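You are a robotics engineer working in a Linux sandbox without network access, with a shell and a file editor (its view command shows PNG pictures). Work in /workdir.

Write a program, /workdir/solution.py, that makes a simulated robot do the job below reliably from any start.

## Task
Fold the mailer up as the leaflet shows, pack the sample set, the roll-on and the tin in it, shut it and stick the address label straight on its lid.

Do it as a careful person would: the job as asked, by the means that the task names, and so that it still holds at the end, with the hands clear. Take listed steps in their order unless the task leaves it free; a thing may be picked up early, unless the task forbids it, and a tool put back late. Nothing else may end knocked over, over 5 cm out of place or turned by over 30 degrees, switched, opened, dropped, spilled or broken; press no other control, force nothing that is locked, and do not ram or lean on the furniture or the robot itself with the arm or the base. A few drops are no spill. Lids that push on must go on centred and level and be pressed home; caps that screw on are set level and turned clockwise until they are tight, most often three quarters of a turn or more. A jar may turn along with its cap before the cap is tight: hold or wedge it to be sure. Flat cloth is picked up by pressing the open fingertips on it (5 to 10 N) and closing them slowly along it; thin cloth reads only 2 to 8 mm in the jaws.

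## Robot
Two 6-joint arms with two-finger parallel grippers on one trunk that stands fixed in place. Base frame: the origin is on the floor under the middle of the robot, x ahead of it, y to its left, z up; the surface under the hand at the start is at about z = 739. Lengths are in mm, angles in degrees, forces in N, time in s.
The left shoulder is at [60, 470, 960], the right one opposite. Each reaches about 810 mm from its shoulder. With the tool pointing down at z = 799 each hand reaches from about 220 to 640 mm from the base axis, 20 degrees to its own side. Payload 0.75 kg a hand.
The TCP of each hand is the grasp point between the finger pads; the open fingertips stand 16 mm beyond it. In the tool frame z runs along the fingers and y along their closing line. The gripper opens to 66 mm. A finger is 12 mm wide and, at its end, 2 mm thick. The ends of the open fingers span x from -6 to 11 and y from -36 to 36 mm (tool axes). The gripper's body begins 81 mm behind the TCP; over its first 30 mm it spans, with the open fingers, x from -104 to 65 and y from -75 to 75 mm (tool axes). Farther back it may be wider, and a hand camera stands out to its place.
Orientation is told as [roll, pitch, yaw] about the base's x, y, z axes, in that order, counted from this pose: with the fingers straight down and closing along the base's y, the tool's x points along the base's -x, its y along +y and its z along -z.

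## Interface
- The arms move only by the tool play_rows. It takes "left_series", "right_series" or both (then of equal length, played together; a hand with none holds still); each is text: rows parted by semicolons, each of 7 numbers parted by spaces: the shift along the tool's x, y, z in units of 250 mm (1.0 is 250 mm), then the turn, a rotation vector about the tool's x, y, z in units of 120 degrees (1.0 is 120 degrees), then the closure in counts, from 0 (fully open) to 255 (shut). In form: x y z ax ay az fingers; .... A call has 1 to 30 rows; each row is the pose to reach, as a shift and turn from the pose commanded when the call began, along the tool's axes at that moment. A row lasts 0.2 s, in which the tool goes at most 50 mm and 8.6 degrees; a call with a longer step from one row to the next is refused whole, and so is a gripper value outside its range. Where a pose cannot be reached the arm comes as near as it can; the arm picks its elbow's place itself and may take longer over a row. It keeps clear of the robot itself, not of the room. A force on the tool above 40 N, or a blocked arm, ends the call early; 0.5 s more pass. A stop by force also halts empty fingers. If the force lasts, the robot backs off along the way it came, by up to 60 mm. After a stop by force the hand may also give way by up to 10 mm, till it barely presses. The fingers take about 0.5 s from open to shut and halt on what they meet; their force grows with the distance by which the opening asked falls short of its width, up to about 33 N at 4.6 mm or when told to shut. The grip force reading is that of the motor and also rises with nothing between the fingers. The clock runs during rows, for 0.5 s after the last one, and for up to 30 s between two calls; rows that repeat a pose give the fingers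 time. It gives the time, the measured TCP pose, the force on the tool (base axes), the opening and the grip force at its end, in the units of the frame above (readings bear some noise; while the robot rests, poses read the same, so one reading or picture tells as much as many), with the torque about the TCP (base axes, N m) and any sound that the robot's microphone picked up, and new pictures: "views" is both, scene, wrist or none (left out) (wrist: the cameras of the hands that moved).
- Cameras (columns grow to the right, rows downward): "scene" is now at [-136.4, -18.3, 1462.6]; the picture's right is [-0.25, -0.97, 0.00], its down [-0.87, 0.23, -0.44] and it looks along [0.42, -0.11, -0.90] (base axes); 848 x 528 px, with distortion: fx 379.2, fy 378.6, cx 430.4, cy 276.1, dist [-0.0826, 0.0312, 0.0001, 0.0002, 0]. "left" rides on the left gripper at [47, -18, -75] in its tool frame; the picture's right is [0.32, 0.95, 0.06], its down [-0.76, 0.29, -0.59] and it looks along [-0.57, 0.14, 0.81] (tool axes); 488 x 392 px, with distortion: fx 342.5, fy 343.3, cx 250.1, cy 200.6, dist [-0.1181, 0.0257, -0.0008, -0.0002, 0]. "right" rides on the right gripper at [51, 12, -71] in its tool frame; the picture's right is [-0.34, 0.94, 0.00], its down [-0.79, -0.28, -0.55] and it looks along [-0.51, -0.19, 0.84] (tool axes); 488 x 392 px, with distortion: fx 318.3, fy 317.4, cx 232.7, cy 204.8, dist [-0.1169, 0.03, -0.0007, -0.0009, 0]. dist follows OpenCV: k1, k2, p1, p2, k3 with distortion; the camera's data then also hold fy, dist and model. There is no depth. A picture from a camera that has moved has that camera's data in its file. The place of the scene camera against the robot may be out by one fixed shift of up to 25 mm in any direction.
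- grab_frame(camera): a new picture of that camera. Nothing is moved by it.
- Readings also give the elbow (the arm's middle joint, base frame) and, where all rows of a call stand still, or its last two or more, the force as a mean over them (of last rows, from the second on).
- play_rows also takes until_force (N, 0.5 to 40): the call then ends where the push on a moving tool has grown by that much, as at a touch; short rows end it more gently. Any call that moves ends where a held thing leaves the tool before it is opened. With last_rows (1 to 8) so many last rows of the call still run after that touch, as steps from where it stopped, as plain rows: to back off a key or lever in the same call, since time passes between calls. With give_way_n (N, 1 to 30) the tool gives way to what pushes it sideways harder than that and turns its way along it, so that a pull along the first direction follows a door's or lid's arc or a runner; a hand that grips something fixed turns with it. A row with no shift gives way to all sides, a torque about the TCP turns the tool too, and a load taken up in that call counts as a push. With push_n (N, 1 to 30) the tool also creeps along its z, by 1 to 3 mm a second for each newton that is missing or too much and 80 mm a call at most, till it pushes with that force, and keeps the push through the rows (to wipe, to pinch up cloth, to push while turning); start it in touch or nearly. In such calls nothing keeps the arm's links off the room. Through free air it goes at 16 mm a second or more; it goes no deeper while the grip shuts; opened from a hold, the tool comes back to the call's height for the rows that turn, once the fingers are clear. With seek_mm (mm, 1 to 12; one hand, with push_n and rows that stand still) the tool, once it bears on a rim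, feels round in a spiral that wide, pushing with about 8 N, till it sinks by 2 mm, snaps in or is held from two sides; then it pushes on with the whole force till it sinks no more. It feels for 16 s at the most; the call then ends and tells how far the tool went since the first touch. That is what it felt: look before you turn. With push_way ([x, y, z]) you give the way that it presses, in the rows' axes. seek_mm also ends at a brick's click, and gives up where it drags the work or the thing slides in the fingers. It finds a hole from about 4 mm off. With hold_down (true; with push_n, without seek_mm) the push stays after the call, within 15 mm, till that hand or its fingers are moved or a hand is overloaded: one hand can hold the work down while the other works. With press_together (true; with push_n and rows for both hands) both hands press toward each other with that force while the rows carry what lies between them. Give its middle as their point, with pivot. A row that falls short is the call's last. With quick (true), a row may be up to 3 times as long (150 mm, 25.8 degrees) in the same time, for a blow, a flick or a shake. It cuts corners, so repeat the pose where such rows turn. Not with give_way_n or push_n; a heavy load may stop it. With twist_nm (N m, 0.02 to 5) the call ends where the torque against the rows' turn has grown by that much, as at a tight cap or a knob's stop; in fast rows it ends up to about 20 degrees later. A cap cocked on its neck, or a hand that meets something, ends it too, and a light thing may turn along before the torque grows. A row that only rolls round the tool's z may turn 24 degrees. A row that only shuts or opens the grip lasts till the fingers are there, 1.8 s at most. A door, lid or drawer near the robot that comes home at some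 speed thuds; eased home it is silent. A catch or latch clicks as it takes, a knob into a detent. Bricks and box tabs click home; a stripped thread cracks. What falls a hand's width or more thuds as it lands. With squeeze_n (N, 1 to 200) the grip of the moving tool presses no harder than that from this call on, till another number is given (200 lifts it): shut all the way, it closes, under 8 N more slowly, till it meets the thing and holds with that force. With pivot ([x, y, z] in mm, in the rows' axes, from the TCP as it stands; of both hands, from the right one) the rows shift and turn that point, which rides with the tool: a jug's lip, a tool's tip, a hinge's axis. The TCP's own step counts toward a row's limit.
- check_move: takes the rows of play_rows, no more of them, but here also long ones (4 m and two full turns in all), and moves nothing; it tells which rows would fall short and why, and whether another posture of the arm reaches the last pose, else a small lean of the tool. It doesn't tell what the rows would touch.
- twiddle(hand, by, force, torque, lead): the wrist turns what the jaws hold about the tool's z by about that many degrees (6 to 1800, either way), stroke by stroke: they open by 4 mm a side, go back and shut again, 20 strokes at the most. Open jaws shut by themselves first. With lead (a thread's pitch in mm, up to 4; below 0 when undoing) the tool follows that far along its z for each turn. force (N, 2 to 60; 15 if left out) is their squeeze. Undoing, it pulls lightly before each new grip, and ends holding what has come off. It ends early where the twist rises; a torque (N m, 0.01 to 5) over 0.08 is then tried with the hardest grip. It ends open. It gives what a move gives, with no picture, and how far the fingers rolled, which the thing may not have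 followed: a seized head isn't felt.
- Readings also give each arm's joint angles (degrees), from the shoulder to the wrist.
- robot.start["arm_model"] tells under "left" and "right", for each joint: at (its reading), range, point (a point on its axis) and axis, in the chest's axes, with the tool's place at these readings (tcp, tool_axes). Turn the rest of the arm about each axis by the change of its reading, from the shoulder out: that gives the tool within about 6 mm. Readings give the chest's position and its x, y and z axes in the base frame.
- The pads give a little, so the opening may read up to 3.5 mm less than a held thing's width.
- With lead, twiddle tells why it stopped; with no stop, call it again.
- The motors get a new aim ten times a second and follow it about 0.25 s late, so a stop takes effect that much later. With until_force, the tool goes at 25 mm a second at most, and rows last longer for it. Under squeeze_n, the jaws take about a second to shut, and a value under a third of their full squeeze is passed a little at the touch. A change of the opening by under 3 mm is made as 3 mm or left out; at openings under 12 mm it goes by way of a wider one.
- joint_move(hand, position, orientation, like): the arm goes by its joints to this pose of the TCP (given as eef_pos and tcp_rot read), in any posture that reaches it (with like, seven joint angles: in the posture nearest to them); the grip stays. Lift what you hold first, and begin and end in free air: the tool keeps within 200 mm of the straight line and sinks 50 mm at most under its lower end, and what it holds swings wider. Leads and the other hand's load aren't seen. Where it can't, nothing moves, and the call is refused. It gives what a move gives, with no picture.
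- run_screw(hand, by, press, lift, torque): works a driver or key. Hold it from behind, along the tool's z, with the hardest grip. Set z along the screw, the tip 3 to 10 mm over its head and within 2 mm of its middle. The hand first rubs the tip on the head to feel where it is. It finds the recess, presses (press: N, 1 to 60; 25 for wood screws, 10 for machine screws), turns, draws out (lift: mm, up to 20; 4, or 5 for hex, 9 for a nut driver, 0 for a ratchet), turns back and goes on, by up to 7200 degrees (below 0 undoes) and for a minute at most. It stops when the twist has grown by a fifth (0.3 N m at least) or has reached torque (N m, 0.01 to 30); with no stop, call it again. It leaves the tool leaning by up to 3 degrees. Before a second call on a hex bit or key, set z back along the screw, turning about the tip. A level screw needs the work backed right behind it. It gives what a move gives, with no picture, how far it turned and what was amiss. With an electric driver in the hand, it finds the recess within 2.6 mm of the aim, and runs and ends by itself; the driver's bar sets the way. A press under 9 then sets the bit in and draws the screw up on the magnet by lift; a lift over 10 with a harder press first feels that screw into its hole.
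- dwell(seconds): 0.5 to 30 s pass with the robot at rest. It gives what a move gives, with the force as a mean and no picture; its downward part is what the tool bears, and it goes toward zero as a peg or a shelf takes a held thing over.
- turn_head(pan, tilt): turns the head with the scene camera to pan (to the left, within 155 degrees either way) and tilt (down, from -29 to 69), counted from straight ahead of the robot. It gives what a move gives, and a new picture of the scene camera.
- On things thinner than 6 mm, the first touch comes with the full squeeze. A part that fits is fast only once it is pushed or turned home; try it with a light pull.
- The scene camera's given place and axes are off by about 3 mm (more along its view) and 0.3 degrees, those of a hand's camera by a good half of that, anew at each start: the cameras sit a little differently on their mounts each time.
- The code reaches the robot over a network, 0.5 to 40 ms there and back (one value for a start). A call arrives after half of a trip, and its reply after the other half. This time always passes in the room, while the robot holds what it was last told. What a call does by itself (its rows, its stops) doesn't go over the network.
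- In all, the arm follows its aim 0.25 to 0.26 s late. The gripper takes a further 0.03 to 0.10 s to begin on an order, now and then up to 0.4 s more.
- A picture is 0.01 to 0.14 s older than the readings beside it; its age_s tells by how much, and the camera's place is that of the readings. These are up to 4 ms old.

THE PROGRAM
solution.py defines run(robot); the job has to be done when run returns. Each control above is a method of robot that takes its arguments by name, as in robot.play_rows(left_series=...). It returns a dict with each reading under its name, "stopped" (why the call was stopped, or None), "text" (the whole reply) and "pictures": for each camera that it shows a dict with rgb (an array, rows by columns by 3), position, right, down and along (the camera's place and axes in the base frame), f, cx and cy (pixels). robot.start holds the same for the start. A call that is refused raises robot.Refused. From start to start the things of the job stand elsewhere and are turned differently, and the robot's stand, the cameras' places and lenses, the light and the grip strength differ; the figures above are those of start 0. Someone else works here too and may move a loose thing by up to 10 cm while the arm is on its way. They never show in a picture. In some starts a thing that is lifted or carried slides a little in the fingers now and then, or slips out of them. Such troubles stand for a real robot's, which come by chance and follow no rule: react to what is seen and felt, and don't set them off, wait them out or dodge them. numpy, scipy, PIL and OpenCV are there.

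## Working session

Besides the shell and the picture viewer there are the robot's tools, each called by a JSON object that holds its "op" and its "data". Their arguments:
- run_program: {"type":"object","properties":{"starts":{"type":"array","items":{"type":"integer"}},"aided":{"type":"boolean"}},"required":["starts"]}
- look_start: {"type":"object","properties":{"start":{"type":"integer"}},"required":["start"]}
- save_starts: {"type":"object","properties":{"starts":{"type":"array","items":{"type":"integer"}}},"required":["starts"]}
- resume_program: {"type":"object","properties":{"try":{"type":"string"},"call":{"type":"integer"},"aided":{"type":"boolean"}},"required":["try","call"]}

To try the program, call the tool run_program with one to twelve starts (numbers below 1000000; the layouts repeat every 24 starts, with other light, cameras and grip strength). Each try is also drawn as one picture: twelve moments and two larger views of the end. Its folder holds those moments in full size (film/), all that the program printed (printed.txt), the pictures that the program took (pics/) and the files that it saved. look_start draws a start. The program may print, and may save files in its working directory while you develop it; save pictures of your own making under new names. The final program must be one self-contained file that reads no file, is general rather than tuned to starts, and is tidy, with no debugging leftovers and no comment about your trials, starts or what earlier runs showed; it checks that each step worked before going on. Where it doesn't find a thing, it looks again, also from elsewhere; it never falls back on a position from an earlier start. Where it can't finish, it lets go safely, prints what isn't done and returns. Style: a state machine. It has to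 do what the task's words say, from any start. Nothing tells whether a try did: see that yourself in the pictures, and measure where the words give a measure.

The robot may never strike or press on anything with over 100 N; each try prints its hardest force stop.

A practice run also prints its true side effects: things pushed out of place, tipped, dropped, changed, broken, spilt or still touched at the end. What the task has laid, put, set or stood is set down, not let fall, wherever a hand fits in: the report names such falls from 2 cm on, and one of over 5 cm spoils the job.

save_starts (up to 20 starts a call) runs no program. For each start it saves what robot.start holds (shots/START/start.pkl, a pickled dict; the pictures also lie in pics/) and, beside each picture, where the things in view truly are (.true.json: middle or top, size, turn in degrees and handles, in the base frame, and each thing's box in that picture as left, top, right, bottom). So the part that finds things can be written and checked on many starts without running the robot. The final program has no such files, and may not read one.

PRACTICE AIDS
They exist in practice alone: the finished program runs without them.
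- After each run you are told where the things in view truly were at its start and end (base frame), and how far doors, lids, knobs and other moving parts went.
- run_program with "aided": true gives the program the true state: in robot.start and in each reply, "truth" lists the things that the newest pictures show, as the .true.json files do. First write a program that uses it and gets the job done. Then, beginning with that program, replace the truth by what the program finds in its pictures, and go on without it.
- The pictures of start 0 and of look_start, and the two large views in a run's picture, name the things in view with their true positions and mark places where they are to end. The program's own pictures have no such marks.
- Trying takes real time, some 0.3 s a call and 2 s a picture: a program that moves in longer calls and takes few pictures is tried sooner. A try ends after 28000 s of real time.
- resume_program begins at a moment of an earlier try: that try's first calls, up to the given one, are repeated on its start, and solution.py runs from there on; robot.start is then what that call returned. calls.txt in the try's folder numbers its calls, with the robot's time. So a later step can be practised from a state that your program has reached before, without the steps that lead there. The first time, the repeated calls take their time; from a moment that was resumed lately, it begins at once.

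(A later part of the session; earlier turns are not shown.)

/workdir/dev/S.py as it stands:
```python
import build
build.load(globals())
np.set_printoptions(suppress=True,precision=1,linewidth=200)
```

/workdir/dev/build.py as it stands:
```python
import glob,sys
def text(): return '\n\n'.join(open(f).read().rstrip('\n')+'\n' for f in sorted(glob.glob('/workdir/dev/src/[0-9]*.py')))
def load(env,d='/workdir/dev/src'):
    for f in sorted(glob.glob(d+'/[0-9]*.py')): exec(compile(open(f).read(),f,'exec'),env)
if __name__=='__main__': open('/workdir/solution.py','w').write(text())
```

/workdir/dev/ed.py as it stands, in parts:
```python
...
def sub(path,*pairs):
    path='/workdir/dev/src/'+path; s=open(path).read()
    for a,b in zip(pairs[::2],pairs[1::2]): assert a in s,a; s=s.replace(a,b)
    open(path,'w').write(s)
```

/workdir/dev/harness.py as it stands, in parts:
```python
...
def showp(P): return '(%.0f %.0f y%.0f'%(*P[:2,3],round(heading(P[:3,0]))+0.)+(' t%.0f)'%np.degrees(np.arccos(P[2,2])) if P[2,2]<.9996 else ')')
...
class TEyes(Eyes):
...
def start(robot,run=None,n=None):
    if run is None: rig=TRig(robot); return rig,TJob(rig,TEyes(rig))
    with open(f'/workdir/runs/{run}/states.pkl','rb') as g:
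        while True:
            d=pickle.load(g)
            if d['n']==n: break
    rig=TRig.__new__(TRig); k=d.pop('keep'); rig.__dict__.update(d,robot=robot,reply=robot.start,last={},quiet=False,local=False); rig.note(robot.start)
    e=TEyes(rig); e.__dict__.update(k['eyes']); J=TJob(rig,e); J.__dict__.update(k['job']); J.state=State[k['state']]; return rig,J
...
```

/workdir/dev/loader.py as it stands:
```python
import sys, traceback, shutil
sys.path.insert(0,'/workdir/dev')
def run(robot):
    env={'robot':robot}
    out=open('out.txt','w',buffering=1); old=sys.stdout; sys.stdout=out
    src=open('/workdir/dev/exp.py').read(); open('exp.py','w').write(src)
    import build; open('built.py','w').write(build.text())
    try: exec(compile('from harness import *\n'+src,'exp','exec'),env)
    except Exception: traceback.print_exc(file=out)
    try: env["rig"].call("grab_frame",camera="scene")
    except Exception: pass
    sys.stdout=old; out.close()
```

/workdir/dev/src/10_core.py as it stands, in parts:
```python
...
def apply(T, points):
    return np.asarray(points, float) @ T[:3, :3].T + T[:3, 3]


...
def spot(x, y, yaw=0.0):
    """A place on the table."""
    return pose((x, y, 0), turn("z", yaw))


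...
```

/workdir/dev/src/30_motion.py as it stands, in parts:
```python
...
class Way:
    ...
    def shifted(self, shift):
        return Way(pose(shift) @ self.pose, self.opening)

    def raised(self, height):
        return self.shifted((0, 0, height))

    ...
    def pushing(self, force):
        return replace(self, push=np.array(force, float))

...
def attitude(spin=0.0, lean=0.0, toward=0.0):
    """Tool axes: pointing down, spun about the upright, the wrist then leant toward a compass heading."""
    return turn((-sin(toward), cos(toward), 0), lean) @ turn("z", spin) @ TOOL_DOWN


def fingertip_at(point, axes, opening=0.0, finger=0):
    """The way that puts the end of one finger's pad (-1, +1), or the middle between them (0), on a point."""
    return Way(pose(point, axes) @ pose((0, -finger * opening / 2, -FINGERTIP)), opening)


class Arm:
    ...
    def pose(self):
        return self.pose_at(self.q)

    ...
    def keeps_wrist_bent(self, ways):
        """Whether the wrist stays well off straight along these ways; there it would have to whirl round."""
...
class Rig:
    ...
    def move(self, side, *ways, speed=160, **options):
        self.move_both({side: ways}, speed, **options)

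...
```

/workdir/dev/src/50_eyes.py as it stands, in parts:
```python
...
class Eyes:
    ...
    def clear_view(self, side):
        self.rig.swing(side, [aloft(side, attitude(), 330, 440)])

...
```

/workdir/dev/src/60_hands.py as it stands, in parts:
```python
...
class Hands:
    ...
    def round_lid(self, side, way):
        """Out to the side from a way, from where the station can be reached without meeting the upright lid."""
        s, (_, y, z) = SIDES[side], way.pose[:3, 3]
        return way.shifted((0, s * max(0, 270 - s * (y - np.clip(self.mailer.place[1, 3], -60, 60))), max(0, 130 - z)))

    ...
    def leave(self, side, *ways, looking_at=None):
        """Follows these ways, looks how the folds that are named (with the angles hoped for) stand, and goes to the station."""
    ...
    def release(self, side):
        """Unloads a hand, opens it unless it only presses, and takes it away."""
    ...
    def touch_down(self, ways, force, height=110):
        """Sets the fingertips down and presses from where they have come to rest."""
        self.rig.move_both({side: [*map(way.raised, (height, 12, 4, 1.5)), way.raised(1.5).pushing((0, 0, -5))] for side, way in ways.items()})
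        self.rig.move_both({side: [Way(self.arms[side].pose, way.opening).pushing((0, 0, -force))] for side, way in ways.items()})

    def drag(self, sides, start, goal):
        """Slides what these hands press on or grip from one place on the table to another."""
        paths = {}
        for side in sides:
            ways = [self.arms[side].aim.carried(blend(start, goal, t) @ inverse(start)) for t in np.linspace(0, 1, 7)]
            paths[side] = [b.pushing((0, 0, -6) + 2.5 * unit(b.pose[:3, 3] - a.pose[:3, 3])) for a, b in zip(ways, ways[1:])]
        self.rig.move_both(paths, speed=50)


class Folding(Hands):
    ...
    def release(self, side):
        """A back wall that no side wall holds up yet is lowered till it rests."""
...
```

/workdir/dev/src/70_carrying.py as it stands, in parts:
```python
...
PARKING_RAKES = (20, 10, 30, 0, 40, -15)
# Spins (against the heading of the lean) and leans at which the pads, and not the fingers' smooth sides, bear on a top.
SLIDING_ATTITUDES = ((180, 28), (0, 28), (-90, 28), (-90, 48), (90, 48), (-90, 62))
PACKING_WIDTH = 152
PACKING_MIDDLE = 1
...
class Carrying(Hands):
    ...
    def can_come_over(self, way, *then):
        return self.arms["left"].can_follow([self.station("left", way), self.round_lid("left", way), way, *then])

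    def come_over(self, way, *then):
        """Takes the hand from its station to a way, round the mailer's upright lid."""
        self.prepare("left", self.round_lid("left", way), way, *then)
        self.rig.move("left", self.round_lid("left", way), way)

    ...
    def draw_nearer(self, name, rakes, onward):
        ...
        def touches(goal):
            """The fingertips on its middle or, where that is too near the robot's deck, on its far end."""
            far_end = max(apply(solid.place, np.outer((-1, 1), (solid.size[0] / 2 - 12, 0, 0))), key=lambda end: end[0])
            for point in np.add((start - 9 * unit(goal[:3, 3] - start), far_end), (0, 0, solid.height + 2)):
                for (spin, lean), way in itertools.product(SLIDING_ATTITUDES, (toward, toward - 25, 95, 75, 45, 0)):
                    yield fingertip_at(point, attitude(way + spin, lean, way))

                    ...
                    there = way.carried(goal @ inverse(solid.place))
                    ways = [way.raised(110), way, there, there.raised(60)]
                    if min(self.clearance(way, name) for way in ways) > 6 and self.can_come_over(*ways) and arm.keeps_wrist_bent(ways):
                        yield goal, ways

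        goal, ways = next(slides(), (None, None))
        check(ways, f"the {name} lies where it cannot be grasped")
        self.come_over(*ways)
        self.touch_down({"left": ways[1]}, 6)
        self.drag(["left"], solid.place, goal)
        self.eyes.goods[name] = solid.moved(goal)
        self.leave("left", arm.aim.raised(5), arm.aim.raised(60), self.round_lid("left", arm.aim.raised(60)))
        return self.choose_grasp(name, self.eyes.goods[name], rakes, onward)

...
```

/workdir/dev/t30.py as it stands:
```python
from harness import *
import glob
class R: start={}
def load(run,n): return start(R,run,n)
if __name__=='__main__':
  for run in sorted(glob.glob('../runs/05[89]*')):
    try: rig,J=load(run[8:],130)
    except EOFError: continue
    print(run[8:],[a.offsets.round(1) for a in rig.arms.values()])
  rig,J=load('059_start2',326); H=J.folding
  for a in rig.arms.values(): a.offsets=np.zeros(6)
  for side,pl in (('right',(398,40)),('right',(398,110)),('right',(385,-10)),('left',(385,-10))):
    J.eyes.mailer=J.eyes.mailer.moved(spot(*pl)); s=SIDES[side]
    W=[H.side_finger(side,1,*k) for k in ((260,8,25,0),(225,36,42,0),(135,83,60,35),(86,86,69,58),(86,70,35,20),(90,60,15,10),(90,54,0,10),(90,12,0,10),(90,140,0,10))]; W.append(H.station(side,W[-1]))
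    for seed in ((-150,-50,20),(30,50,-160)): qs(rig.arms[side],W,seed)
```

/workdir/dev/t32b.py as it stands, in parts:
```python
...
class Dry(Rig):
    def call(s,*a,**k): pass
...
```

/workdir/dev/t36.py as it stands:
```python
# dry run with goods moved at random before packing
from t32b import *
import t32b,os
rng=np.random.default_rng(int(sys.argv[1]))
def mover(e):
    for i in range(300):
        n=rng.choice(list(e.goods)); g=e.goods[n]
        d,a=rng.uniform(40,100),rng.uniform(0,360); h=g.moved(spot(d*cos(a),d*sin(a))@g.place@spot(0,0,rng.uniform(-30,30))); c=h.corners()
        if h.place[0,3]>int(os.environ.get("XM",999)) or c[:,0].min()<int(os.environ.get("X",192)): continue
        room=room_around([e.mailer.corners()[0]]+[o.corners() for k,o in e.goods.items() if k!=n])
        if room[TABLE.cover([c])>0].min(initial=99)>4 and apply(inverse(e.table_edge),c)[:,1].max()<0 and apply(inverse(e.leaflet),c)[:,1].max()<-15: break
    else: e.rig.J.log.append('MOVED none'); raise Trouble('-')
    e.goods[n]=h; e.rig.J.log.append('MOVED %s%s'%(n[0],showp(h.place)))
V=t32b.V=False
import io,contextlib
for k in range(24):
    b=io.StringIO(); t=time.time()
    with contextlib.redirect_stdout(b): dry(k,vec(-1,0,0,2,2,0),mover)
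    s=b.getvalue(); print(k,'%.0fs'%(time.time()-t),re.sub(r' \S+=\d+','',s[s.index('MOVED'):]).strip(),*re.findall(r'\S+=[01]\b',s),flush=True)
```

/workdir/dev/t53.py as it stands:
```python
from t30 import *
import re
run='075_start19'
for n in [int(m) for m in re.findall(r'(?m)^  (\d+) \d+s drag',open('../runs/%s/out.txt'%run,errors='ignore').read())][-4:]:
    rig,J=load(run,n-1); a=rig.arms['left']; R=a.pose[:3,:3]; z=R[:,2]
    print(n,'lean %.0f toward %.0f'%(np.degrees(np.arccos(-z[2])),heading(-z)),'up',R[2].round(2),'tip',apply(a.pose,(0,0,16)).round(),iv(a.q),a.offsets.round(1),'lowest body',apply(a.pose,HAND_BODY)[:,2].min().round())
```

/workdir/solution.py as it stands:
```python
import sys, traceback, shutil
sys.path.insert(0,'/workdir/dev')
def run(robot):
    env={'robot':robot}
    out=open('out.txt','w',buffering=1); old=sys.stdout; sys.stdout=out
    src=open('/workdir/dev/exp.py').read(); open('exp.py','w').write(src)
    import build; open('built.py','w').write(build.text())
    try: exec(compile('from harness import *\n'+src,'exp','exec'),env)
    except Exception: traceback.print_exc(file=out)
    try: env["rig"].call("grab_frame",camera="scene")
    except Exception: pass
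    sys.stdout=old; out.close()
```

```bash
cd /workdir/dev; cat src/50_eyes.py; cat t32b.py
```

```text
# ---------------------------------------------------------------- keeping track of things

GOODS_AREA = Grid((160, -200), (700, 440), 2.5)
LABEL_AREA = Grid((270, -620), (670, -170), 2.5)
FAIR_SUPPORT, GOOD_SUPPORT = 0.52, 0.62
HEAD_POSES = ((0, 55), (-12, 60), (12, 50))
# The left hand's spin, lean, heading of lean and place, from where it looks over the table.
LOOKOUTS = ((0, 0, 0, 330, 440), (0, 30, 45, 300, 240), (150, 30, 135, 480, 300), (180, 30, 135, 480, 240),
            (-150, 15, 180, 480, 300), (-120, 15, 180, 300, 240))
# The left hand's spin, lean and heading of lean, the point of the blank that its camera looks at, and the distance.
CALIBRATION_VIEWS = (
    (0, 28, 90, 60, 130, 300), (0, 0, 0, 120, 110, 230), (0, 52, 90, 90, 90, 270), (-45, 45, 70, 150, 100, 240),
    (-90, 50, 90, 60, 110, 240), (-90, 20, 60, 120, 110, 200), (-90, 0, 0, 60, 150, 200), (90, 25, 90, 60, 60, 260),
    (180, 25, 90, 20, 160, 220), (180, 50, 90, 40, 100, 260), (180, 25, 180, 120, 110, 240))


def aloft(side, axes, x=340, y=300):
    return Way(pose((x, SIDES[side] * y, 240), axes), FULL_OPENING)


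class Eyes:
    """What the cameras have shown of the mailer, the goods, the label and the table."""

    def __init__(self, rig):
        self.rig = rig
        self.scene = pose((0, 0, -ROUGH_TABLE_HEIGHT))
        self.mailer = Mailer(spot(320, 0))
        self.goods, self.packed = {}, {}
        self.label = self.table_edge = self.leaflet = None

    def picture(self, camera):
        arm = self.rig.arms.get(camera)
        if arm:
            self.rig.wait(0.5)
        picture = Picture(self.rig.call("grab_frame", camera=camera)["pictures"][camera])
        picture.T = arm.pose @ arm.camera if arm else self.scene @ picture.T
        return picture

    def clear_view(self, side):
        self.rig.swing(side, [aloft(side, attitude(), 330, 440)])

    def find_blank(self):
        """Finds the flat mailer, and by it where the scene camera is over the table."""
        for pan, tilt in HEAD_POSES:
            self.rig.call("turn_head", pan=pan, tilt=tilt)
            picture = self.picture("scene")
            given = picture.T
            blank = match_outline(Mailer(spot(320, 0)), picture, range(-60, 61, 4), 320)
            fit = fit_camera(picture, blank, [20, 20, 20, 0.25, 0.25, 0.25, 4], (8, 6, 4, 3, 2, 2))
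            if fit.support > 0.5:
                self.scene = picture.T @ inverse(given) @ self.scene
                self.mailer = blank.moved(blank.place @ spot(0, 0, fit.values[6]))
                return
        raise Trouble("the flat mailer is not seen")

    def sight_blank(self, side):
        """Looks at the blank from many postures of an arm. Gives the joint angles and camera poses."""
        arm, s, sights = self.rig.arms[side], SIDES[side], []
        for spin, lean, toward, u, v, distance in CALIBRATION_VIEWS:
            axes = attitude(s * spin, lean, s * toward)
            position = apply(self.mailer.place, (u, s * v, 0)) - axes @ (distance * vec(-sin(21), 0, cos(21)) + arm.camera[:3, 3])
            least_height = LABEL.height + 45 - (hand_points(FULL_OPENING) @ axes[2]).min()
            way = Way(pose(np.maximum(position, (290, -999, least_height)), axes), FULL_OPENING)
            try:
                if arm.room(arm.q, [arm.aim, way]) < 5:
                    self.rig.move(side, aloft(side, arm.aim.pose[:3, :3]))
                    self.rig.swing(side, [aloft(side, axes), way])
                self.rig.move(side, way)
            except Trouble:
                continue
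            picture = self.picture(side)
            aim_camera(picture, self.mailer)
            for reaches in ((20, 14, 10, 6), (5, 4, 3)):
                fit = fit_camera(picture, self.mailer, [20, 20, 20, 4, 4, 4], reaches)
            if fit.support > 0.45:
                sights.append((arm.q, picture.T, fit.information))
        self.rig.move(side, aloft(side, arm.aim.pose[:3, :3]))
        self.clear_view(side)
        return sights

    def calibrate_arms(self):
        """Measures both arms against the blank, then lays the table's frame as near to the base frame as they allow."""
        arms = self.rig.arms.values()
        for arm in arms:
            sights = self.sight_blank(arm.side)
            check(len(sights) >= 6 and calibrate(arm, sights) < 0.8, f"the {arm.side} camera's views of the blank do not agree")
        shift = spot(*-np.mean([apply(arm.footing, (350, 0, ROUGH_TABLE_HEIGHT))[:2] - (350, 0) for arm in arms], 0))
        self.scene, self.mailer = shift @ self.scene, self.mailer.moved(shift @ self.mailer.place)
        for arm in arms:
            arm.footing, arm.aim = shift @ arm.footing, arm.aim.carried(shift)
        measured = self.mailer.place
        check(gap(self.observe().place, measured)[0] < 3, "the blank has moved while the arms were measured against it")

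    def search_near(self, solid, picture, reach):
        """Finds a solid near where it is thought to be, and keeps it the same way round."""
        middle, yaw = solid.place[:2, 3], heading(solid.place[:3, 0])
        fit = best_fit([fit_solid(solid, picture), find_solid(solid, picture, Grid(middle - reach, middle + reach + 1, 2))])
        if fit.support < FAIR_SUPPORT:
            return None
        place = fit.shape.place
        return fit.shape.moved(spot(*place[:2, 3], yaw + (not solid.round) * wrap(heading(place[:3, 0]) - yaw, 180)))

    def seek(self, name, solid, grid, side, *taken):
        """Finds a solid in the pictures taken or with the scene camera. Till it is plain to see, a free hand goes round and looks."""
        def pictures():
            yield from taken
            yield self.picture("scene")
            for spin, lean, toward, x, y in LOOKOUTS:
                self.rig.swing(side, [aloft(side, attitude(SIDES[side] * spin, lean, SIDES[side] * toward), x, y)])
                yield from map(self.picture, ("scene", side))

        fits = []
        for picture in pictures():
            fits.append(find_solid(solid, picture, grid))
            if fits[-1].support > GOOD_SUPPORT:
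                break
        best = best_fit(fits)
        check(best.support > (FAIR_SUPPORT + GOOD_SUPPORT) / 2, f"the {name} is not seen")
        return best.shape

    def find_label(self):
        self.clear_view("right")
        self.label = self.seek("label", LABEL, LABEL_AREA, "right")

    def survey_table(self):
        self.goods = {name: self.seek(name, solid, GOODS_AREA, "left") for name, solid in GOODS.items()}
        self.find_label()
        picture = self.picture("scene")
        x, y, _ = np.concatenate([*self.mailer.corners(), *(solid.corners() for solid in self.goods.values())]).max(0)
        edge, clarity = find_line(picture, (450, 0), 0, 400, (y - 20, 500))
        self.table_edge = edge if clarity > 0.19 else spot(450, y + 10)
        foot, clarity = find_line(picture, (0, -40), -90, 300, (x - 20, 740))
        self.leaflet = foot if clarity > 0.19 else spot(x + 15, 0, -90)

    def review_goods(self):
        """Looks whether any of the goods on the table lies elsewhere by now."""
        picture = self.picture("scene")
        for name, solid in self.goods.items():
            if not self.search_near(solid, picture, 12):
                fit = find_solid(solid, picture, GOODS_AREA)
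                self.goods[name] = fit.shape if fit.support > GOOD_SUPPORT else solid

    def note_packed(self):
        """What has slipped from the fingers into the mailer counts as packed."""
        for name, solid in list(self.goods.items()):
            place = inverse(self.mailer.place) @ solid.place
            if np.all(np.abs(place[:2, 3]) < (56, 86)):
                self.packed[name] = self.goods.pop(name).moved(place)

    def look_inside(self):
        """Measures with the left hand's camera where the packed goods lie on the mailer's floor."""
        place = self.observe("left").place
        picture = self.picture("left")
        picture.T = pose((0, 0, -CARD)) @ picture.T
        for name, solid in self.packed.items():
            found = self.search_near(solid.moved(place @ solid.place), picture, 22)
            self.packed[name] = found.moved(inverse(place) @ found.place) if found else solid

    def expect(self, folds):
        self.mailer = self.mailer.folded(folds)

    def observe(self, side=None, *loose):
        """Looks at the mailer with the scene camera and one hand's. The loose folds may be at any angle."""
        pictures = [self.picture(camera) for camera in (side, "scene") if camera]
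        fit = track_mailer(self.mailer, pictures, loose)
        check(fit.support > 0.25, "the mailer is not recognised")
        self.mailer = fit.shape
        return self.mailer

    def obstacles(self):
        """Boxes (frame, low and high corner) round the robot's deck, the leaflet, the mailer's panels and the goods."""
        boxes = {"deck": (self.rig.arms["left"].footing, (0, -600, 0), DECK_CORNER),
                 "leaflet": (self.leaflet @ pose(axes=turn("x", -20)), (-600, 0, -50), (600, 200, 400))}
        for frame, (name, panel) in zip(self.mailer.frames, PANELS.items()):
            boxes[name] = (frame, (*panel.outline.min(0), 0), (*panel.outline.max(0), CARD))
        for name, solid in self.goods.items():
            boxes[name] = (solid.place, (*5 - solid.size / 2, 0), (*solid.size / 2 - 5, solid.height))
        return boxes
# kinematic dry run of parking and packing, with clearance along all rows
from t32 import *
class Dry(Rig):
    def call(s,*a,**k): pass
    def swing(s,side,ways): a=s.arms[side]; a.q=a.posture_for(ways); a.aim=Way(ways[0].pose,a.aim.opening); a.command=a.holding
    def move_both(s,paths,speed=160,**k):
        for side,ws in in_rows(paths,{h:s.arms[h].aim for h in paths},speed).items():
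            a=s.arms[side]; ob=s.J.eyes.obstacles(); by=caller(('30_motion','t32b'))
            for w in ws:
                q,m=a.angles_for(w.pose,a.q); check(m<2,'no reach '+by); a.q=q; s.t+=.2; s.tc+=.2*(a.hold==Hold.GOODS)
                for n,(F_,lo,hi) in ob.items():
                    if n in GOODS or s.J.eyes.mailer.folds['back wall']<45 and n in PANELS or n=='floor': continue
                    p=apply(inverse(F_)@w.pose,hand_points(max(w.opening,a.opening*(a.hold==Hold.GOODS)))); d=np.linalg.norm(p-np.clip(p,lo,hi),axis=1).min()
                    if d<s.near.get((by,short(n)),6): s.near[by,short(n)]=d
            a.aim=ws[-1]; a.opening=ws[-1].opening or s.w
def dry(k,offs=None,moved=None):
    J=setup(k); rig=J.rig; rig.__class__=Dry; rig.J=J; rig.near={}; rig.t=rig.tc=0; rig.w=0; e=J.eyes; C=J.carrying; del C.park
    if offs is not None: rig.arms['left'].offsets=offs
    def look(n): rig.w=e.goods[n].size[1]; J.log.append(n[0]+showp(e.goods[n].place)); return e.goods[n]
    C.look_closely=look; e.look_inside=lambda:None; J.folding.release=lambda s:None; dn=C.draw_nearer
    C.draw_nearer=lambda n,*a:(J.log.append('DRAW '+n[0]+showp(e.goods[n].place)),dn(n,*a))[1]
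    td=C.touch_down
    def tdn(w,*a):
        R=w['left'].pose[:3,:3]; z=R[:,2]; J.log.append('L%.0f/%.0f/%s'%(np.degrees(np.arccos(-z[2])),heading(-z),'side' if abs(R[2,1])>.1 else 'rake')); td(w,*a)
    C.touch_down=tdn; dg=C.drag; C.drag=lambda s,a,b:(J.log.append('T'+showp(b)),dg(s,a,b))
    try:
        for i in range(12):
            if J.lay_out()!=State.LAY_OUT: break
        e.mailer=Mailer(PACKING_PLACE).folded(BOX); J.log.append('PACK')
        if moved: moved(e)
        while J.pack()==State.PACK: pass
    except Trouble as t: J.log.append('TROUBLE %s'%t)
    print(k,'%.0fs carry %.0fs'%(rig.t,rig.tc),*(l for l in J.log if V or l[0].isupper()),*('%s/%s=%.0f'%(*k,d) for k,d in rig.near.items()),flush=True)
V=len(sys.argv)>2
if __name__=='__main__':
    for k in eval(sys.argv[1]): dry(k,vec(-1,0,0,2,2,0))
```

```bash
cd /workdir/dev; python3 t53.py; python3 t32b.py "range(24)" | cut -c1-200
```

```text
528 lean 48 toward 118 up [ 0.  -0.7 -0.7] tip [618.  58.  17.] 29,64,56,56,32,11 [ 0.1  0.6 -0.6 -1.1 -2.6  4.4] lowest body 20.0
558 lean 48 toward 118 up [ 0.  -0.7 -0.7] tip [614.  58.  17.] 29,63,57,58,31,9 [ 0.1  0.6 -0.6 -1.1 -2.6  4.4] lowest body 20.0
585 lean 48 toward 118 up [ 0.  -0.7 -0.7] tip [611.  58.  17.] 29,62,58,59,31,8 [ 0.1  0.6 -0.6 -1.1 -2.6  4.4] lowest body 21.0
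612 lean 61 toward 119 up [-0.  -0.9 -0.5] tip [609.  57.  22.] 28,62,67,102,32,-36 [ 0.1  0.6 -0.6 -1.1 -2.6  4.4] lowest body -1.0
0 67s carry 38s PACK carry:205/liw=6 carry:195/tf=3 carry:195/lid=3 carry:205/lid=3 pack:242/lid=3 pack:242/tf=3
1 78s carry 49s PACK carry:195/fw=5 carry:205/fw=5 carry:205/lwt=6 carry:205/liw=5 carry:205/riw=6
2 117s carry 69s DRAW s(534 1 y-124) L28/135/rake T(477 57 y-124) PACK carry:205/liw=6 carry:205/riw=6
3 104s carry 67s PACK carry:205/liw=6 carry:205/riw=6
4 69s carry 40s PACK carry:205/liw=6 carry:205/riw=6 come_over:119/llw=4
5 75s carry 43s PACK carry:195/leaflet=4 carry:205/leaflet=4 carry:205/liw=6 carry:205/riw=6
6 74s carry 44s PACK carry:205/liw=6 carry:205/riw=6
7 83s carry 51s PACK carry:195/lid=3 carry:195/tf=3 carry:205/lid=3 pack:242/lid=3 pack:242/tf=3 carry:205/riw=6
8 72s carry 37s PACK DRAW r(555 265 y-30) L28/158/rake T(527 276 y-30) carry:205/liw=6 carry:195/lid=3 carry:195/tf=3 carry:205/lid=3 pack:242/lid=3 pack:242/tf=3
9 103s carry 60s DRAW s(572 109 y55) L28/145/rake T(527 141 y55) PACK carry:205/liw=6 carry:205/riw=6
10 76s carry 41s PACK carry:205/liw=6 carry:195/lid=3 carry:195/tf=3 carry:205/lid=3 pack:242/lid=3 pack:242/tf=3
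11 142s carry 80s PACK carry:205/liw=6 carry:205/riw=6
12 79s carry 44s PACK carry:205/liw=6 carry:205/riw=6
13 79s carry 40s PACK DRAW s(572 112 y-14) L28/145/rake T(544 160 y-14) carry:205/liw=6 carry:195/lid=3 carry:195/tf=3 carry:205/lid=3 carry:205/riw=6 pack:242/lid=3 pack:242/tf=3
14 71s carry 35s PACK DRAW r(623 226 y-102) L28/157/rake T(573 248 y-102) carry:205/liw=6 carry:205/riw=6 carry:195/tf=6
15 92s carry 56s PACK carry:205/liw=6 carry:205/riw=6 carry:195/tf=3
16 81s carry 51s PACK carry:205/liw=6 carry:205/riw=6
17 75s carry 45s PACK carry:205/liw=6 carry:205/riw=6 carry:195/lid=3 carry:195/tf=3 carry:205/lid=3 pack:242/lid=3 pack:242/tf=3
18 105s carry 64s PACK DRAW t(576 49 y-155) L28/141/rake T(553 68 y-155) carry:205/liw=6 carry:195/lid=3 carry:195/tf=3 carry:205/lid=3 carry:205/riw=6 pack:242/lid=3 pack:242/tf=3
19 89s carry 48s PACK DRAW s(604 60 y-135) L48/118/side T(520 123 y-135) carry:205/liw=6 carry:205/rwt=6 carry:205/riw=5
20 63s carry 38s PACK carry:205/liw=6 carry:205/riw=6
21 85s carry 53s PACK carry:195/lid=3 carry:195/tf=3 carry:205/lid=3 pack:242/lid=3 pack:242/tf=3 carry:195/fw=5 carry:205/fw=5 carry:205/rwt=6 carry:205/riw=5
22 88s carry 54s PACK carry:195/lid=3 carry:195/tf=3 carry:205/lid=3 pack:242/lid=3 pack:242/tf=3 carry:205/riw=6 come_over:119/llw=4
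23 78s carry 44s PACK carry:205/liw=6 carry:195/lid=3 carry:195/tf=3 carry:205/lid=3 pack:242/lid=3 pack:242/tf=3
```

```bash
cd /workdir/dev; cat > t57.py <<'E'
from t30 import *
rig,J=load('075_start19',77); C=J.carrying; e=J.eyes; arm=rig.arms['left']; P=e.goods['sample set'].place; print(showp(P),e.goods['sample set'].size)
d=vec(cos(143),sin(143),0)
for off,z in ((22,18),(0,18),(-9,18),(-36,8),(-45,4)):
  for spin in (0,180,-90,90):
    o=''
    for tw in (143,130,118,100):
      ok=[]
      for lean in range(20,76,4):
        way=fingertip_at(P[:3,3]+off*d+(0,0,z),attitude(tw+spin,lean,tw)); ws=[way.raised(110),way,way.shifted(60*d)]
        if C.can_come_over(*ws): ok.append('%d%s'%(lean,'' if arm.keeps_wrist_bent(ws) else '*'))
      o+=' | %d: %s'%(tw,' '.join(ok[:3]))
    print(off,spin,o)
E
python3 t57.py
```

```text
(612 61 y45) [84.4 51.3]
22 0  | 143:  | 130: 24 28 32 | 118: 24 28 32 | 100: 36 40 44
22 180  | 143: 24 28 32 | 130: 24 28 32 | 118: 24 28 32 | 100: 36 40 44
22 -90  | 143: 24 28 32 | 130: 24 28 32 | 118: 24 28 32 | 100: 36 40 44
22 90  | 143: 24 28 32 | 130: 24 28 32 | 118: 24 28 32 | 100: 36 40 44
0 0  | 143:  | 130: 32 36 40 | 118: 36 40 44 | 100: 
0 180  | 143: 32 36 40* | 130: 32 36 40 | 118: 36 40 44 | 100: 
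0 -90  | 143: 32 36 40* | 130: 32 36 40 | 118: 36 40 44 | 100: 
0 90  | 143: 32 36 40* | 130: 32 36 40 | 118: 36 40 44 | 100: 
-9 0  | 143:  | 130: 36 40 44 | 118: 40 44 48 | 100: 
-9 180  | 143: 32 36 40 | 130: 36 40 44 | 118: 40 44 48 | 100: 
-9 -90  | 143: 32 36 40 | 130: 36 40 44 | 118: 40 44 48 | 100: 
-9 90  | 143: 32 36 40 | 130: 36 40 44 | 118: 40 44 48 | 100: 
-36 0  | 143:  | 130:  | 118:  | 100: 
-36 180  | 143: 52* 64* | 130:  | 118:  | 100: 
-36 -90  | 143: 52* 64* | 130:  | 118:  | 100: 
-36 90  | 143: 64* | 130:  | 118:  | 100: 
-45 0  | 143:  | 130:  | 118:  | 100: 
-45 180  | 143:  | 130:  | 118:  | 100: 
-45 -90  | 143:  | 130:  | 118:  | 100: 
-45 90  | 143:  | 130:  | 118:  | 100: 
```

```bash
cd /workdir/dev; cp exp.py exp_look.py; cat > exp.py <<'E'
import S; S.TRIES=4; TEyes.cheat=False
rig,J=start(robot)
J.until='LAY_OUT'; J.run(); C=J.carrying; e=J.eyes; arm=rig.arms['left']; rig.quiet=True
name='sample set'
def where():
    rig.call('grab_frame',camera='left'); t=rig.truth[name]
    if t['n']<rig.n: rig.call('grab_frame',camera='scene'); t=rig.truth[name]
    return spot(*apply(rig.W,t['centre'])[:2],t['yaw'])
P=where(); d=vec(cos(143),sin(143),0)
for off,lean,tw,spin,f in [(15,28,143,180,6),(15,28,130,0,6),(15,28,130,-90,6),(5,35,143,180,6),(5,35,130,0,6),(5,35,130,-90,6),(5,35,130,90,6),(0,42,130,180,6),(0,42,130,0,6),(0,42,130,-90,6),(0,42,130,90,6),(-9,48,118,-90,6),(-9,48,118,90,6),(-9,48,118,90,12),(-9,48,118,-90,12),(-9,48,118,90,3)]:
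    try:
        goal=pose(18*d)@P; way=fingertip_at(P[:3,3]+off*d+(0,0,18),attitude(tw+spin,lean,tw))
        C.come_over(way.raised(110),way,way.shifted(30*d)); C.touch_down({'left':way},f); z=apply(arm.pose,(0,0,16))[2]
        w0=arm.aim
        rig.move('left',*[w0.shifted(t*d).pushing((0,0,-f)+2.5*d) for t in (3,9,18)],speed=50); F=arm.force; Q=where()
        m=(Q-P)[:3,3]@d
        if m>5: rig.move('left',*[w0.shifted(t*d).pushing((0,0,-f)-2.5*d) for t in (15,18-m/2,18-m)],speed=50)
        C.leave('left',arm.aim.raised(5),arm.aim.raised(60),C.round_lid('left',arm.aim.raised(60))); e.clear_view('left')
        P=where(); print('\nDRAG',off,lean,tw,spin,f,'moved %.0f z %.0f F %s'%(m,z,iv(F)),showp(P),end='')
    except Trouble as t: print('\nDRAG',off,lean,tw,spin,f,str(t)[:40],end=''); C.release('left')
E
cp loader.py ../solution.py
```

```text
(no output)
```

{"op": "run_program", "data": {"starts": [19,43], "aided": true}}

```text
start 19: the program ran to its end; ended at 302 s after 203 calls; force stops 0; side effects: none; picture: runs/077_start19/film.png
truly, at the start (base frame, mm): mailer middle [346.0, -114.0, 732.0], turned -117.0 degrees; sample set middle [604.0, 60.0, 738.0], turned -135.0 degrees; mailer inside top [350.0, -116.0, 733.0], turned -117.0 degrees; roll-on middle [496.0, 172.0, 738.0], turned -173.0 degrees; tin middle [321.0, 146.0, 739.0], turned -8.0 degrees; address label middle [455.0, -422.0, 806.0], turned -88.0 degrees; mailer right back ear middle [375.0, -264.0, 732.0], turned to 0.0 degrees (shut 90.0, open 0.0); mailer right outer wall middle [286.0, -233.0, 732.0], turned to -0.0 degrees (shut 90.0, open 0.0); mailer right wall top middle [269.0, -268.0, 732.0], turned to 0.0 degrees (shut 90.0, open 0.0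); mailer left front ear middle [318.0, 37.0, 732.0], turned to -0.0 degrees (shut 90.0, open 0.0); mailer right lid wing middle [463.0, -299.0, 732.0], turned to 0.0 degrees (shut 90.0, open 0.0); mailer back wall middle [431.0, -156.0, 732.0], turned to -0.0 degrees (shut 90.0, open 0.0); mailer right inner wall middle [251.0, -302.0, 732.0], turned to 0.0 degrees (shut 90.0, open 0.0); mailer left wall top middle [424.0, 41.0, 732.0], turned to 0.0 degrees (shut 90.0, open 0.0); mailer left outer wall middle [407.0, 6.0, 732.0], turned to -0.0 degrees (shut 90.0, open 0.0); mailer left inner wall middle [441.0, 75.0, 732.0], turned to 0.0 degrees (shut 90.0, open 0.0)
truly, at the end (base frame, mm): mailer middle [346.0, -114.0, 732.0], turned -117.0 degrees; sample set middle [626.0, 51.0, 738.0], turned -131.0 degrees; mailer inside top [350.0, -116.0, 733.0], turned -117.0 degrees; roll-on middle [496.0, 172.0, 738.0], turned -173.0 degrees; tin middle [321.0, 146.0, 739.0], turned -8.0 degrees; address label middle [455.0, -422.0, 806.0], turned -88.0 degrees; label feeder middle [498.0, -420.0, 768.0], turned -88.0 degrees; mailer right inner wall middle [251.0, -302.0, 732.0], turned to 0.0 degrees (shut 90.0, open 0.0); mailer left inner wall middle [441.0, 75.0, 732.0], turned to 0.0 degrees (shut 90.0, open 0.0); mailer left front ear middle [318.0, 37.0, 732.0], turned to -0.0 degrees (shut 90.0, open 0.0); mailer left wall top middle [424.0, 41.0, 732.0], turned to 0.0 degrees (shut 90.0, open 0.0); mailer right wall top middle [269.0, -268.0, 732.0], turned to 0.0 degrees (shut 90.0, open 0.0); mailer right back ear middle [375.0, -264.0, 732.0], turned to 0.0 degrees (shut 90.0, open 0.0); mailer right lid wing middle [463.0, -299.0, 732.0], turned to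 0.0 degrees (shut 90.0, open 0.0); mailer left outer wall middle [407.0, 6.0, 732.0], turned to -0.0 degrees (shut 90.0, open 0.0); mailer right outer wall middle [286.0, -233.0, 732.0], turned to -0.0 degrees (shut 90.0, open 0.0)
truly, parts that move: mailer right back ear turns from 90 (shut) to 0 (open) degrees: 0 at the start, 0 to 0 on the way, 0 at the end; mailer right outer wall turns from 90 (shut) to 0 (open) degrees: -0 at the start, -0 to -0 on the way, -0 at the end; mailer right wall top turns from 90 (shut) to 0 (open) degrees: 0 at the start, 0 to 0 on the way, 0 at the end; mailer left front ear turns from 90 (shut) to 0 (open) degrees: -0 at the start, -0 to -0 on the way, -0 at the end; mailer right lid wing turns from 90 (shut) to 0 (open) degrees: 0 at the start, 0 to 0 on the way, 0 at the end; mailer back wall turns from 90 (shut) to 0 (open) degrees: -0 at the start, -0 to -0 on the way, -0 at the end; mailer right inner wall turns from 90 (shut) to 0 (open) degrees: 0 at the start, 0 to 0 on the way, 0 at the end; mailer left wall top turns from 90 (shut) to 0 (open) degrees: 0 at the start, 0 to 0 on the way, 0 at the end

start 43: the program ran to its end; ended at 394 s after 257 calls; force stops 0; side effects: none; picture: runs/077_start43/film.png
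truly, at the start (base frame, mm): mailer middle [346.0, -114.0, 732.0], turned -117.0 degrees; sample set middle [604.0, 59.0, 738.0], turned -135.0 degrees; mailer inside top [350.0, -116.0, 733.0], turned -117.0 degrees; roll-on middle [496.0, 172.0, 738.0], turned -173.0 degrees; tin middle [321.0, 146.0, 739.0], turned -8.0 degrees; address label middle [455.0, -422.0, 806.0], turned -88.0 degrees; mailer right outer wall middle [286.0, -233.0, 732.0], turned to -0.0 degrees (shut 90.0, open 0.0); mailer front wall middle [262.0, -71.0, 732.0], turned to 0.0 degrees (shut 90.0, open 0.0); mailer right front ear middle [208.0, -180.0, 732.0], turned to -0.0 degrees (shut 90.0, open 0.0); mailer back wall middle [431.0, -156.0, 732.0], turned to -0.0 degrees (shut 90.0, open 0.0); mailer right wall top middle [268.0, -268.0, 732.0], turned to 0.0 degrees (shut 90.0, open 0.0); mailer right back ear middle [375.0, -264.0, 732.0], turned to 0.0 degrees (shut 90.0, open 0.0); mailer right inner wall middle [251.0, -302.0, 732.0], turned to 0.0 degrees (shut 90.0, open 0.0); mailer left outer wall middle [407.0, 6.0, 732.0], turned to -0.0 degrees (shut 90.0, open 0.0); mailer left front ear middle [318.0, 37.0, 732.0], turned to -0.0 degrees (shut 90.0, open 0.0); mailer left back ear middle [484.0, -47.0, 732.0], turned to 0.0 degrees (shut 90.0, open 0.0)
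truly, at the end (base frame, mm): mailer middle [346.0, -114.0, 732.0], turned -117.0 degrees; sample set middle [602.0, 59.0, 738.0], turned -136.0 degrees; mailer inside top [350.0, -116.0, 733.0], turned -117.0 degrees; roll-on middle [496.0, 172.0, 738.0], turned -173.0 degrees; tin middle [321.0, 146.0, 739.0], turned -8.0 degrees; address label middle [455.0, -422.0, 806.0], turned -88.0 degrees; label feeder middle [498.0, -420.0, 768.0], turned -88.0 degrees; mailer right inner wall middle [251.0, -302.0, 732.0], turned to 0.0 degrees (shut 90.0, open 0.0); mailer right wall top middle [268.0, -268.0, 732.0], turned to 0.0 degrees (shut 90.0, open 0.0); mailer right back ear middle [375.0, -264.0, 732.0], turned to 0.0 degrees (shut 90.0, open 0.0); mailer right lid wing middle [463.0, -299.0, 732.0], turned to 0.0 degrees (shut 90.0, open 0.0); mailer right outer wall middle [286.0, -233.0, 732.0], turned to -0.0 degrees (shut 90.0, open 0.0); mailer right front ear middle [208.0, -180.0, 732.0], turned to -0.0 degrees (shut 90.0, open 0.0); mailer back wall middle [431.0, -156.0, 732.0], turned to -0.0 degrees (shut 90.0, open 0.0); mailer lid middle [514.0, -198.0, 732.0], turned to -0.0 degrees (shut 90.0, open 0.0); face cloth middle [315.0, -766.0, 757.0], its own corners [[291.0, -705.0, 735.0], [344.0, -807.0, 738.0], [373.0, -873.0, 735.0], [356.0, -723.0, 767.0]], 23% lying open
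truly, parts that move: mailer right outer wall turns from 90 (shut) to 0 (open) degrees: -0 at the start, -0 to -0 on the way, -0 at the end; mailer front wall turns from 90 (shut) to 0 (open) degrees: 0 at the start, 0 to 0 on the way, 0 at the end; mailer right front ear turns from 90 (shut) to 0 (open) degrees: -0 at the start, -0 to -0 on the way, -0 at the end; mailer back wall turns from 90 (shut) to 0 (open) degrees: -0 at the start, -0 to -0 on the way, -0 at the end; mailer right wall top turns from 90 (shut) to 0 (open) degrees: 0 at the start, 0 to 0 on the way, 0 at the end; mailer right back ear turns from 90 (shut) to 0 (open) degrees: 0 at the start, 0 to 0 on the way, 0 at the end; mailer right inner wall turns from 90 (shut) to 0 (open) degrees: 0 at the start, 0 to 0 on the way, 0 at the end; mailer left outer wall turns from 90 (shut) to 0 (open) degrees: -0 at the start, -0 to -0 on the way, -0 at the end
```

```bash
cd /workdir; paste <(grep DRAG runs/077_start19/out.txt | cut -c1-70) <(grep DRAG runs/077_start43/out.txt| cut -c1-70)
```

```text
DRAG 15 28 143 180 6 moved 12 z 20 F 9,-5,-1 (614 57 y-132)	DRAG 15 28 143 180 6 moved 3 z 20 F 9,-7,-5 (608 61 y-135)
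DRAG 15 28 130 0 6 moved 19 z 17 F 9,-6,0 (616 57 y-132)	DRAG 15 28 130 0 6 moved 22 z 17 F 8,-6,1 (610 60 y-135)
DRAG 15 28 130 -90 6 moved 20 z 16 F 10,-7,0 (617 56 y-132)	DRAG 15 28 130 -90 6 moved 20 z 16 F 9,-6,1 (611 59 y-135)
DRAG 5 35 143 180 6 moved 21 z 21 F 9,-7,1 (620 55 y-132)	DRAG 5 35 143 180 6 moved 21 z 21 F 7,-6,0 (612 58 y-135)
DRAG 5 35 130 0 6 moved 20 z 17 F 9,-7,0 (622 56 y-132)	DRAG 5 35 130 0 6 moved 20 z 17 F 8,-6,1 (612 58 y-134)
DRAG 5 35 130 -90 6 moved 20 z 16 F 9,-6,-1 (623 55 y-132)	DRAG 5 35 130 -90 6 moved 20 z 16 F 8,-6,0 (613 57 y-135)
DRAG 5 35 130 90 6 moved 21 z 16 F 10,-7,1 (624 54 y-132)	DRAG 5 35 130 90 6 moved 21 z 16 F 9,-5,0 (616 56 y-134)
DRAG 0 42 130 180 6 moved 22 z 22 F 9,-5,0 (627 52 y-132)	DRAG 0 42 130 180 6 moved 20 z 22 F 7,-5,0 (619 56 y-134)
DRAG 0 42 130 0 6 moved 20 z 17 F 8,-5,0 (629 52 y-131)	DRAG 0 42 130 0 6 moved 20 z 18 F 9,-5,1 (619 55 y-134)
DRAG 0 42 130 -90 6 moved 19 z 16 F 9,-5,0 (631 52 y-131)	DRAG 0 42 130 -90 6 moved 20 z 17 F 8,-6,0 (621 53 y-134)
DRAG 0 42 130 90 6 moved 20 z 16 F 8,-6,0 (633 52 y-131)	DRAG 0 42 130 90 6 moved 21 z 17 F 8,-6,-1 (625 50 y-135)
DRAG -9 48 118 -90 6 the left arm has no posture for [611.  7	DRAG -9 48 118 -90 6 moved 5 z 17 F 9,-5,0 (620 52 y-135)
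DRAG -9 48 118 90 6 the left arm has no posture for [611.  7	DRAG -9 48 118 90 6 moved 14 z 17 F 8,-4,-1 (610 59 y-135)
DRAG -9 48 118 90 12 the left arm has no posture for [611.  7	DRAG -9 48 118 90 12 moved 18 z 16 F 7,-5,3 (611 57 y-135)
DRAG -9 48 118 -90 12 the left arm has no posture for [611.  7	DRAG -9 48 118 -90 12 moved 19 z 17 F 8,-6,4 (612 56 y-136)
DRAG -9 48 118 90 3 the left arm has no posture for [611.  7	DRAG -9 48 118 90 3 moved 6 z 16 F 9,-5,-3 (608 59 y-136)
```

```bash
cd /workdir/dev; cat ed.py
```

```text
# helper: replace a def (function or method) in a source file by name, or append to the last class
import re,textwrap
def put(path,src):
    path='/workdir/dev/src/'+path; s=open(path).read()
    for m in re.finditer(r'(?ms)^( *)def (\w+)\(.*?(?=^\1def |\Z)',src):
        ind,name,new=m.group(1),m.group(2),m.group(0).rstrip()+'\n'
        o=re.search(r'(?m)^%sdef %s\(.*\n(?:(?:%s .*)?\n)*'%(ind,name,ind),s)
        if o: old=o.group(0); s=s[:o.start()]+new+old[len(old.rstrip())+1:]+s[o.end():]
        else: s=s.rstrip()+('\n\n' if ind else '\n\n\n')+new
    open(path,'w').write(s)
def drop(path,*names):
    path='/workdir/dev/src/'+path; s=open(path).read()
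    for n in names:
        s,k=re.subn(r'(?m)^( *)def %s\(.*\n(?:(?:\1 .*)?\n)*'%n,'',s); assert k==1,n
    open(path,'w').write(s)
def sub(path,*pairs):
    path='/workdir/dev/src/'+path; s=open(path).read()
    for a,b in zip(pairs[::2],pairs[1::2]): assert a in s,a; s=s.replace(a,b)
    open(path,'w').write(s)
```

```bash
cd /workdir/dev; cat > e_.py <<'E'
from ed import *
sub('70_carrying.py',
"""# Spins (against the heading of the lean) and leans at which the pads, and not the fingers' smooth sides, bear on a top.
SLIDING_ATTITUDES = ((180, 28), (0, 28), (-90, 28), (-90, 48), (90, 48), (-90, 62))
""",
"""# Leans, and spins against their heading, at which the pads and not the fingers' smooth sides bear on a top.
SLIDING_ATTITUDES = (*itertools.product((28, 35, 42), (180, 0, -90)), (50, 90), (50, -90), (62, -90))
SLIDING_FORCE = 10
""",
"for (spin, lean), way in","for (lean, spin), way in",
"""        self.touch_down({"left": ways[1]}, 6)
        self.drag(["left"], solid.place, goal)
""","""        self.touch_down({"left": ways[1]}, SLIDING_FORCE)
        self.drag(["left"], solid.place, goal, SLIDING_FORCE)
""")
sub('60_hands.py',"def drag(self, sides, start, goal):","def drag(self, sides, start, goal, force=6):",
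"b.pushing((0, 0, -6) + 2.5","b.pushing((0, 0, -force) + 2.5")
E
python3 e_.py; python3 t32b.py "[2,8,9,13,14,18,19]" | cut -c1-200; for s in 1 2; do python3 t36.py $s | grep -c TROUBLE; done
```

```text
0
0Traceback (most recent call last):
  File "/workdir/dev/t32b.py", line 36, in <module>
    for k in eval(sys.argv[1]): dry(k,vec(-1,0,0,2,2,0))
                                ~~~^^^^^^^^^^^^^^^^^^^^^
  File "/workdir/dev/t32b.py", line 28, in dry
    if J.lay_out()!=State.LAY_OUT: break
       ~~~~~~~~~^^
  File "/workdir/dev/src/80_job.py", line 99, in lay_out
    self.carrying.park(*moves[0])
    ~~~~~~~~~~~~~~~~~~^^^^^^^^^^^
  File "/workdir/dev/src/70_carrying.py", line 214, in park
    self.carry(name, self.pick_up(name, PARKING_RAKES, onward))
                     ~~~~~~~~~~~~^^^^^^^^^^^^^^^^^^^^^^^^^^^^^
  File "/workdir/dev/src/70_carrying.py", line 173, in pick_up
    yaw, rake = choice or self.draw_nearer(name, rakes, onward)
                          ~~~~~~~~~~~~~~~~^^^^^^^^^^^^^^^^^^^^^
  File "/workdir/dev/t32b.py", line 21, in <lambda>
    C.draw_nearer=lambda n,*a:(J.log.append('DRAW '+n[0]+showp(e.goods[n].place)),dn(n,*a))[1]
                                                                                  ~~^^^^^^
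  File "/workdir/dev/src/70_carrying.py", line 165, in draw_nearer
    self.drag(["left"], solid.place, goal, SLIDING_FORCE)
    ~~~~~~~~~^^^^^^^^^^^^^^^^^^^^^^^^^^^^^^^^^^^^^^^^^^^^
TypeError: dry.<locals>.<lambda>() takes 3 positional arguments but 4 were given
Traceback (most recent call last):
  File "/workdir/dev/t36.py", line 18, in <module>
    with contextlib.redirect_stdout(b): dry(k,vec(-1,0,0,2,2,0),mover)
                                        ~~~^^^^^^^^^^^^^^^^^^^^^^^^^^^
  File "/workdir/dev/t32b.py", line 28, in dry
    if J.lay_out()!=State.LAY_OUT: break
       ~~~~~~~~~^^
  File "/workdir/dev/src/80_job.py", line 99, in lay_out
    self.carrying.park(*moves[0])
    ~~~~~~~~~~~~~~~~~~^^^^^^^^^^^
  File "/workdir/dev/src/70_carrying.py", line 214, in park
    self.carry(name, self.pick_up(name, PARKING_RAKES, onward))
                     ~~~~~~~~~~~~^^^^^^^^^^^^^^^^^^^^^^^^^^^^^
  File "/workdir/dev/src/70_carrying.py", line 173, in pick_up
    yaw, rake = choice or self.draw_nearer(name, rakes, onward)
                          ~~~~~~~~~~~~~~~~^^^^^^^^^^^^^^^^^^^^^
  File "/workdir/dev/t32b.py", line 21, in <lambda>
    C.draw_nearer=lambda n,*a:(J.log.append('DRAW '+n[0]+showp(e.goods[n].place)),dn(n,*a))[1]
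                                                                                  ~~^^^^^^
  File "/workdir/dev/src/70_carrying.py", line 165, in draw_nearer
    self.drag(["left"], solid.place, goal, SLIDING_FORCE)
    ~~~~~~~~~^^^^^^^^^^^^^^^^^^^^^^^^^^^^^^^^^^^^^^^^^^^^
TypeError: dry.<locals>.<lambda>() takes 3 positional arguments but 4 were given
Traceback (most recent call last):
  File "/workdir/dev/t36.py", line 18, in <module>
    with contextlib.redirect_stdout(b): dry(k,vec(-1,0,0,2,2,0),mover)
                                        ~~~^^^^^^^^^^^^^^^^^^^^^^^^^^^
  File "/workdir/dev/t32b.py", line 28, in dry
    if J.lay_out()!=State.LAY_OUT: break
       ~~~~~~~~~^^
  File "/workdir/dev/src/80_job.py", line 99, in lay_out
    self.carrying.park(*moves[0])
    ~~~~~~~~~~~~~~~~~~^^^^^^^^^^^
  File "/workdir/dev/src/70_carrying.py", line 214, in park
    self.carry(name, self.pick_up(name, PARKING_RAKES, onward))
                     ~~~~~~~~~~~~^^^^^^^^^^^^^^^^^^^^^^^^^^^^^
  File "/workdir/dev/src/70_carrying.py", line 173, in pick_up
    yaw, rake = choice or self.draw_nearer(name, rakes, onward)
                          ~~~~~~~~~~~~~~~~^^^^^^^^^^^^^^^^^^^^^
  File "/workdir/dev/t32b.py", line 21, in <lambda>
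    C.draw_nearer=lambda n,*a:(J.log.append('DRAW '+n[0]+showp(e.goods[n].place)),dn(n,*a))[1]
                                                                                  ~~^^^^^^
  File "/workdir/dev/src/70_carrying.py", line 165, in draw_nearer
    self.drag(["left"], solid.place, goal, SLIDING_FORCE)
    ~~~~~~~~~^^^^^^^^^^^^^^^^^^^^^^^^^^^^^^^^^^^^^^^^^^^^
TypeError: dry.<locals>.<lambda>() takes 3 positional arguments but 4 were given
```

```bash
cd /workdir/dev; sed -i 's/C.drag=lambda s,a,b:(J.log.append(.T.+showp(b)),dg(s,a,b))/C.drag=lambda s,a,b,*f:(J.log.append("T"+showp(b)),dg(s,a,b,*f))/' t32b.py; python3 t32b.py "[2,8,9,13,14,18,19]" 2>&1 | cut -c1-200; for s in 1 2; do python3 t36.py $s 2>&1 | tail -8 | cut -c1-200; done
```

```text
2 117s carry 69s DRAW s(534 1 y-124) L28/135/rake T(477 57 y-124) PACK carry:206/liw=6 carry:206/riw=6
8 72s carry 37s PACK DRAW r(555 265 y-30) L28/158/rake T(527 276 y-30) carry:206/liw=6 carry:196/lid=3 carry:196/tf=3 carry:206/lid=3 pack:243/lid=3 pack:243/tf=3
9 103s carry 60s DRAW s(572 109 y55) L28/145/rake T(527 141 y55) PACK carry:206/liw=6 carry:206/riw=6
13 79s carry 40s PACK DRAW s(572 112 y-14) L28/145/rake T(544 160 y-14) carry:206/liw=6 carry:196/lid=3 carry:196/tf=3 carry:206/lid=3 carry:206/riw=6 pack:243/lid=3 pack:243/tf=3
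14 71s carry 35s PACK DRAW r(623 226 y-102) L28/157/rake T(573 248 y-102) carry:206/liw=6 carry:206/riw=6 carry:196/tf=6
18 105s carry 64s PACK DRAW t(576 49 y-155) L28/141/rake T(553 68 y-155) carry:206/liw=6 carry:196/lid=3 carry:196/tf=3 carry:206/lid=3 carry:206/riw=6 pack:243/lid=3 pack:243/tf=3
19 90s carry 48s PACK DRAW s(604 60 y-135) L50/118/side T(520 123 y-135) carry:206/liw=6 carry:206/rwt=6 carry:206/riw=5 drag:140/llw=0
16 11s MOVED r(536 68 y149) DRAW r(536 68 y149) L28/95/rake T(482 186 y149) drag:140/llw=0
17 4s MOVED t(497 113 y111)
18 7s MOVED r(533 191 y99) DRAW t(576 49 y-155) L28/141/rake T(553 68 y-155) carry:196/tf=1
19 10s MOVED s(606 -38 y-145) DRAW s(606 -38 y-145) TROUBLE the sample set lies where it cannot be grasped
20 3s MOVED t(372 292 y50)
21 5s MOVED t(501 197 y129)
22 6s MOVED t(470 136 y99) DRAW t(470 136 y99) L35/45/rake T(470 166 y99) carry:196/llw=1
23 5s MOVED s(500 238 y143)
16 6s MOVED r(512 87 y115) DRAW r(512 87 y115) L42/75/rake T(542 89 y115)
17 4s MOVED t(489 108 y121)
18 6s MOVED r(437 232 y110) DRAW t(576 49 y-155) L28/141/rake T(553 68 y-155)
19 10s MOVED r(491 109 y116) DRAW s(604 60 y-135) L28/143/rake T(543 175 y-135) DRAW r(491 109 y116) L28/45/rake T(467 159 y116) pick_up:182/llw=1 carry:196/llw=0
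20 3s MOVED r(523 264 y-162)
21 5s MOVED t(500 117 y108)
22 5s MOVED s(617 210 y98)
23 5s MOVED r(456 274 y83)
```

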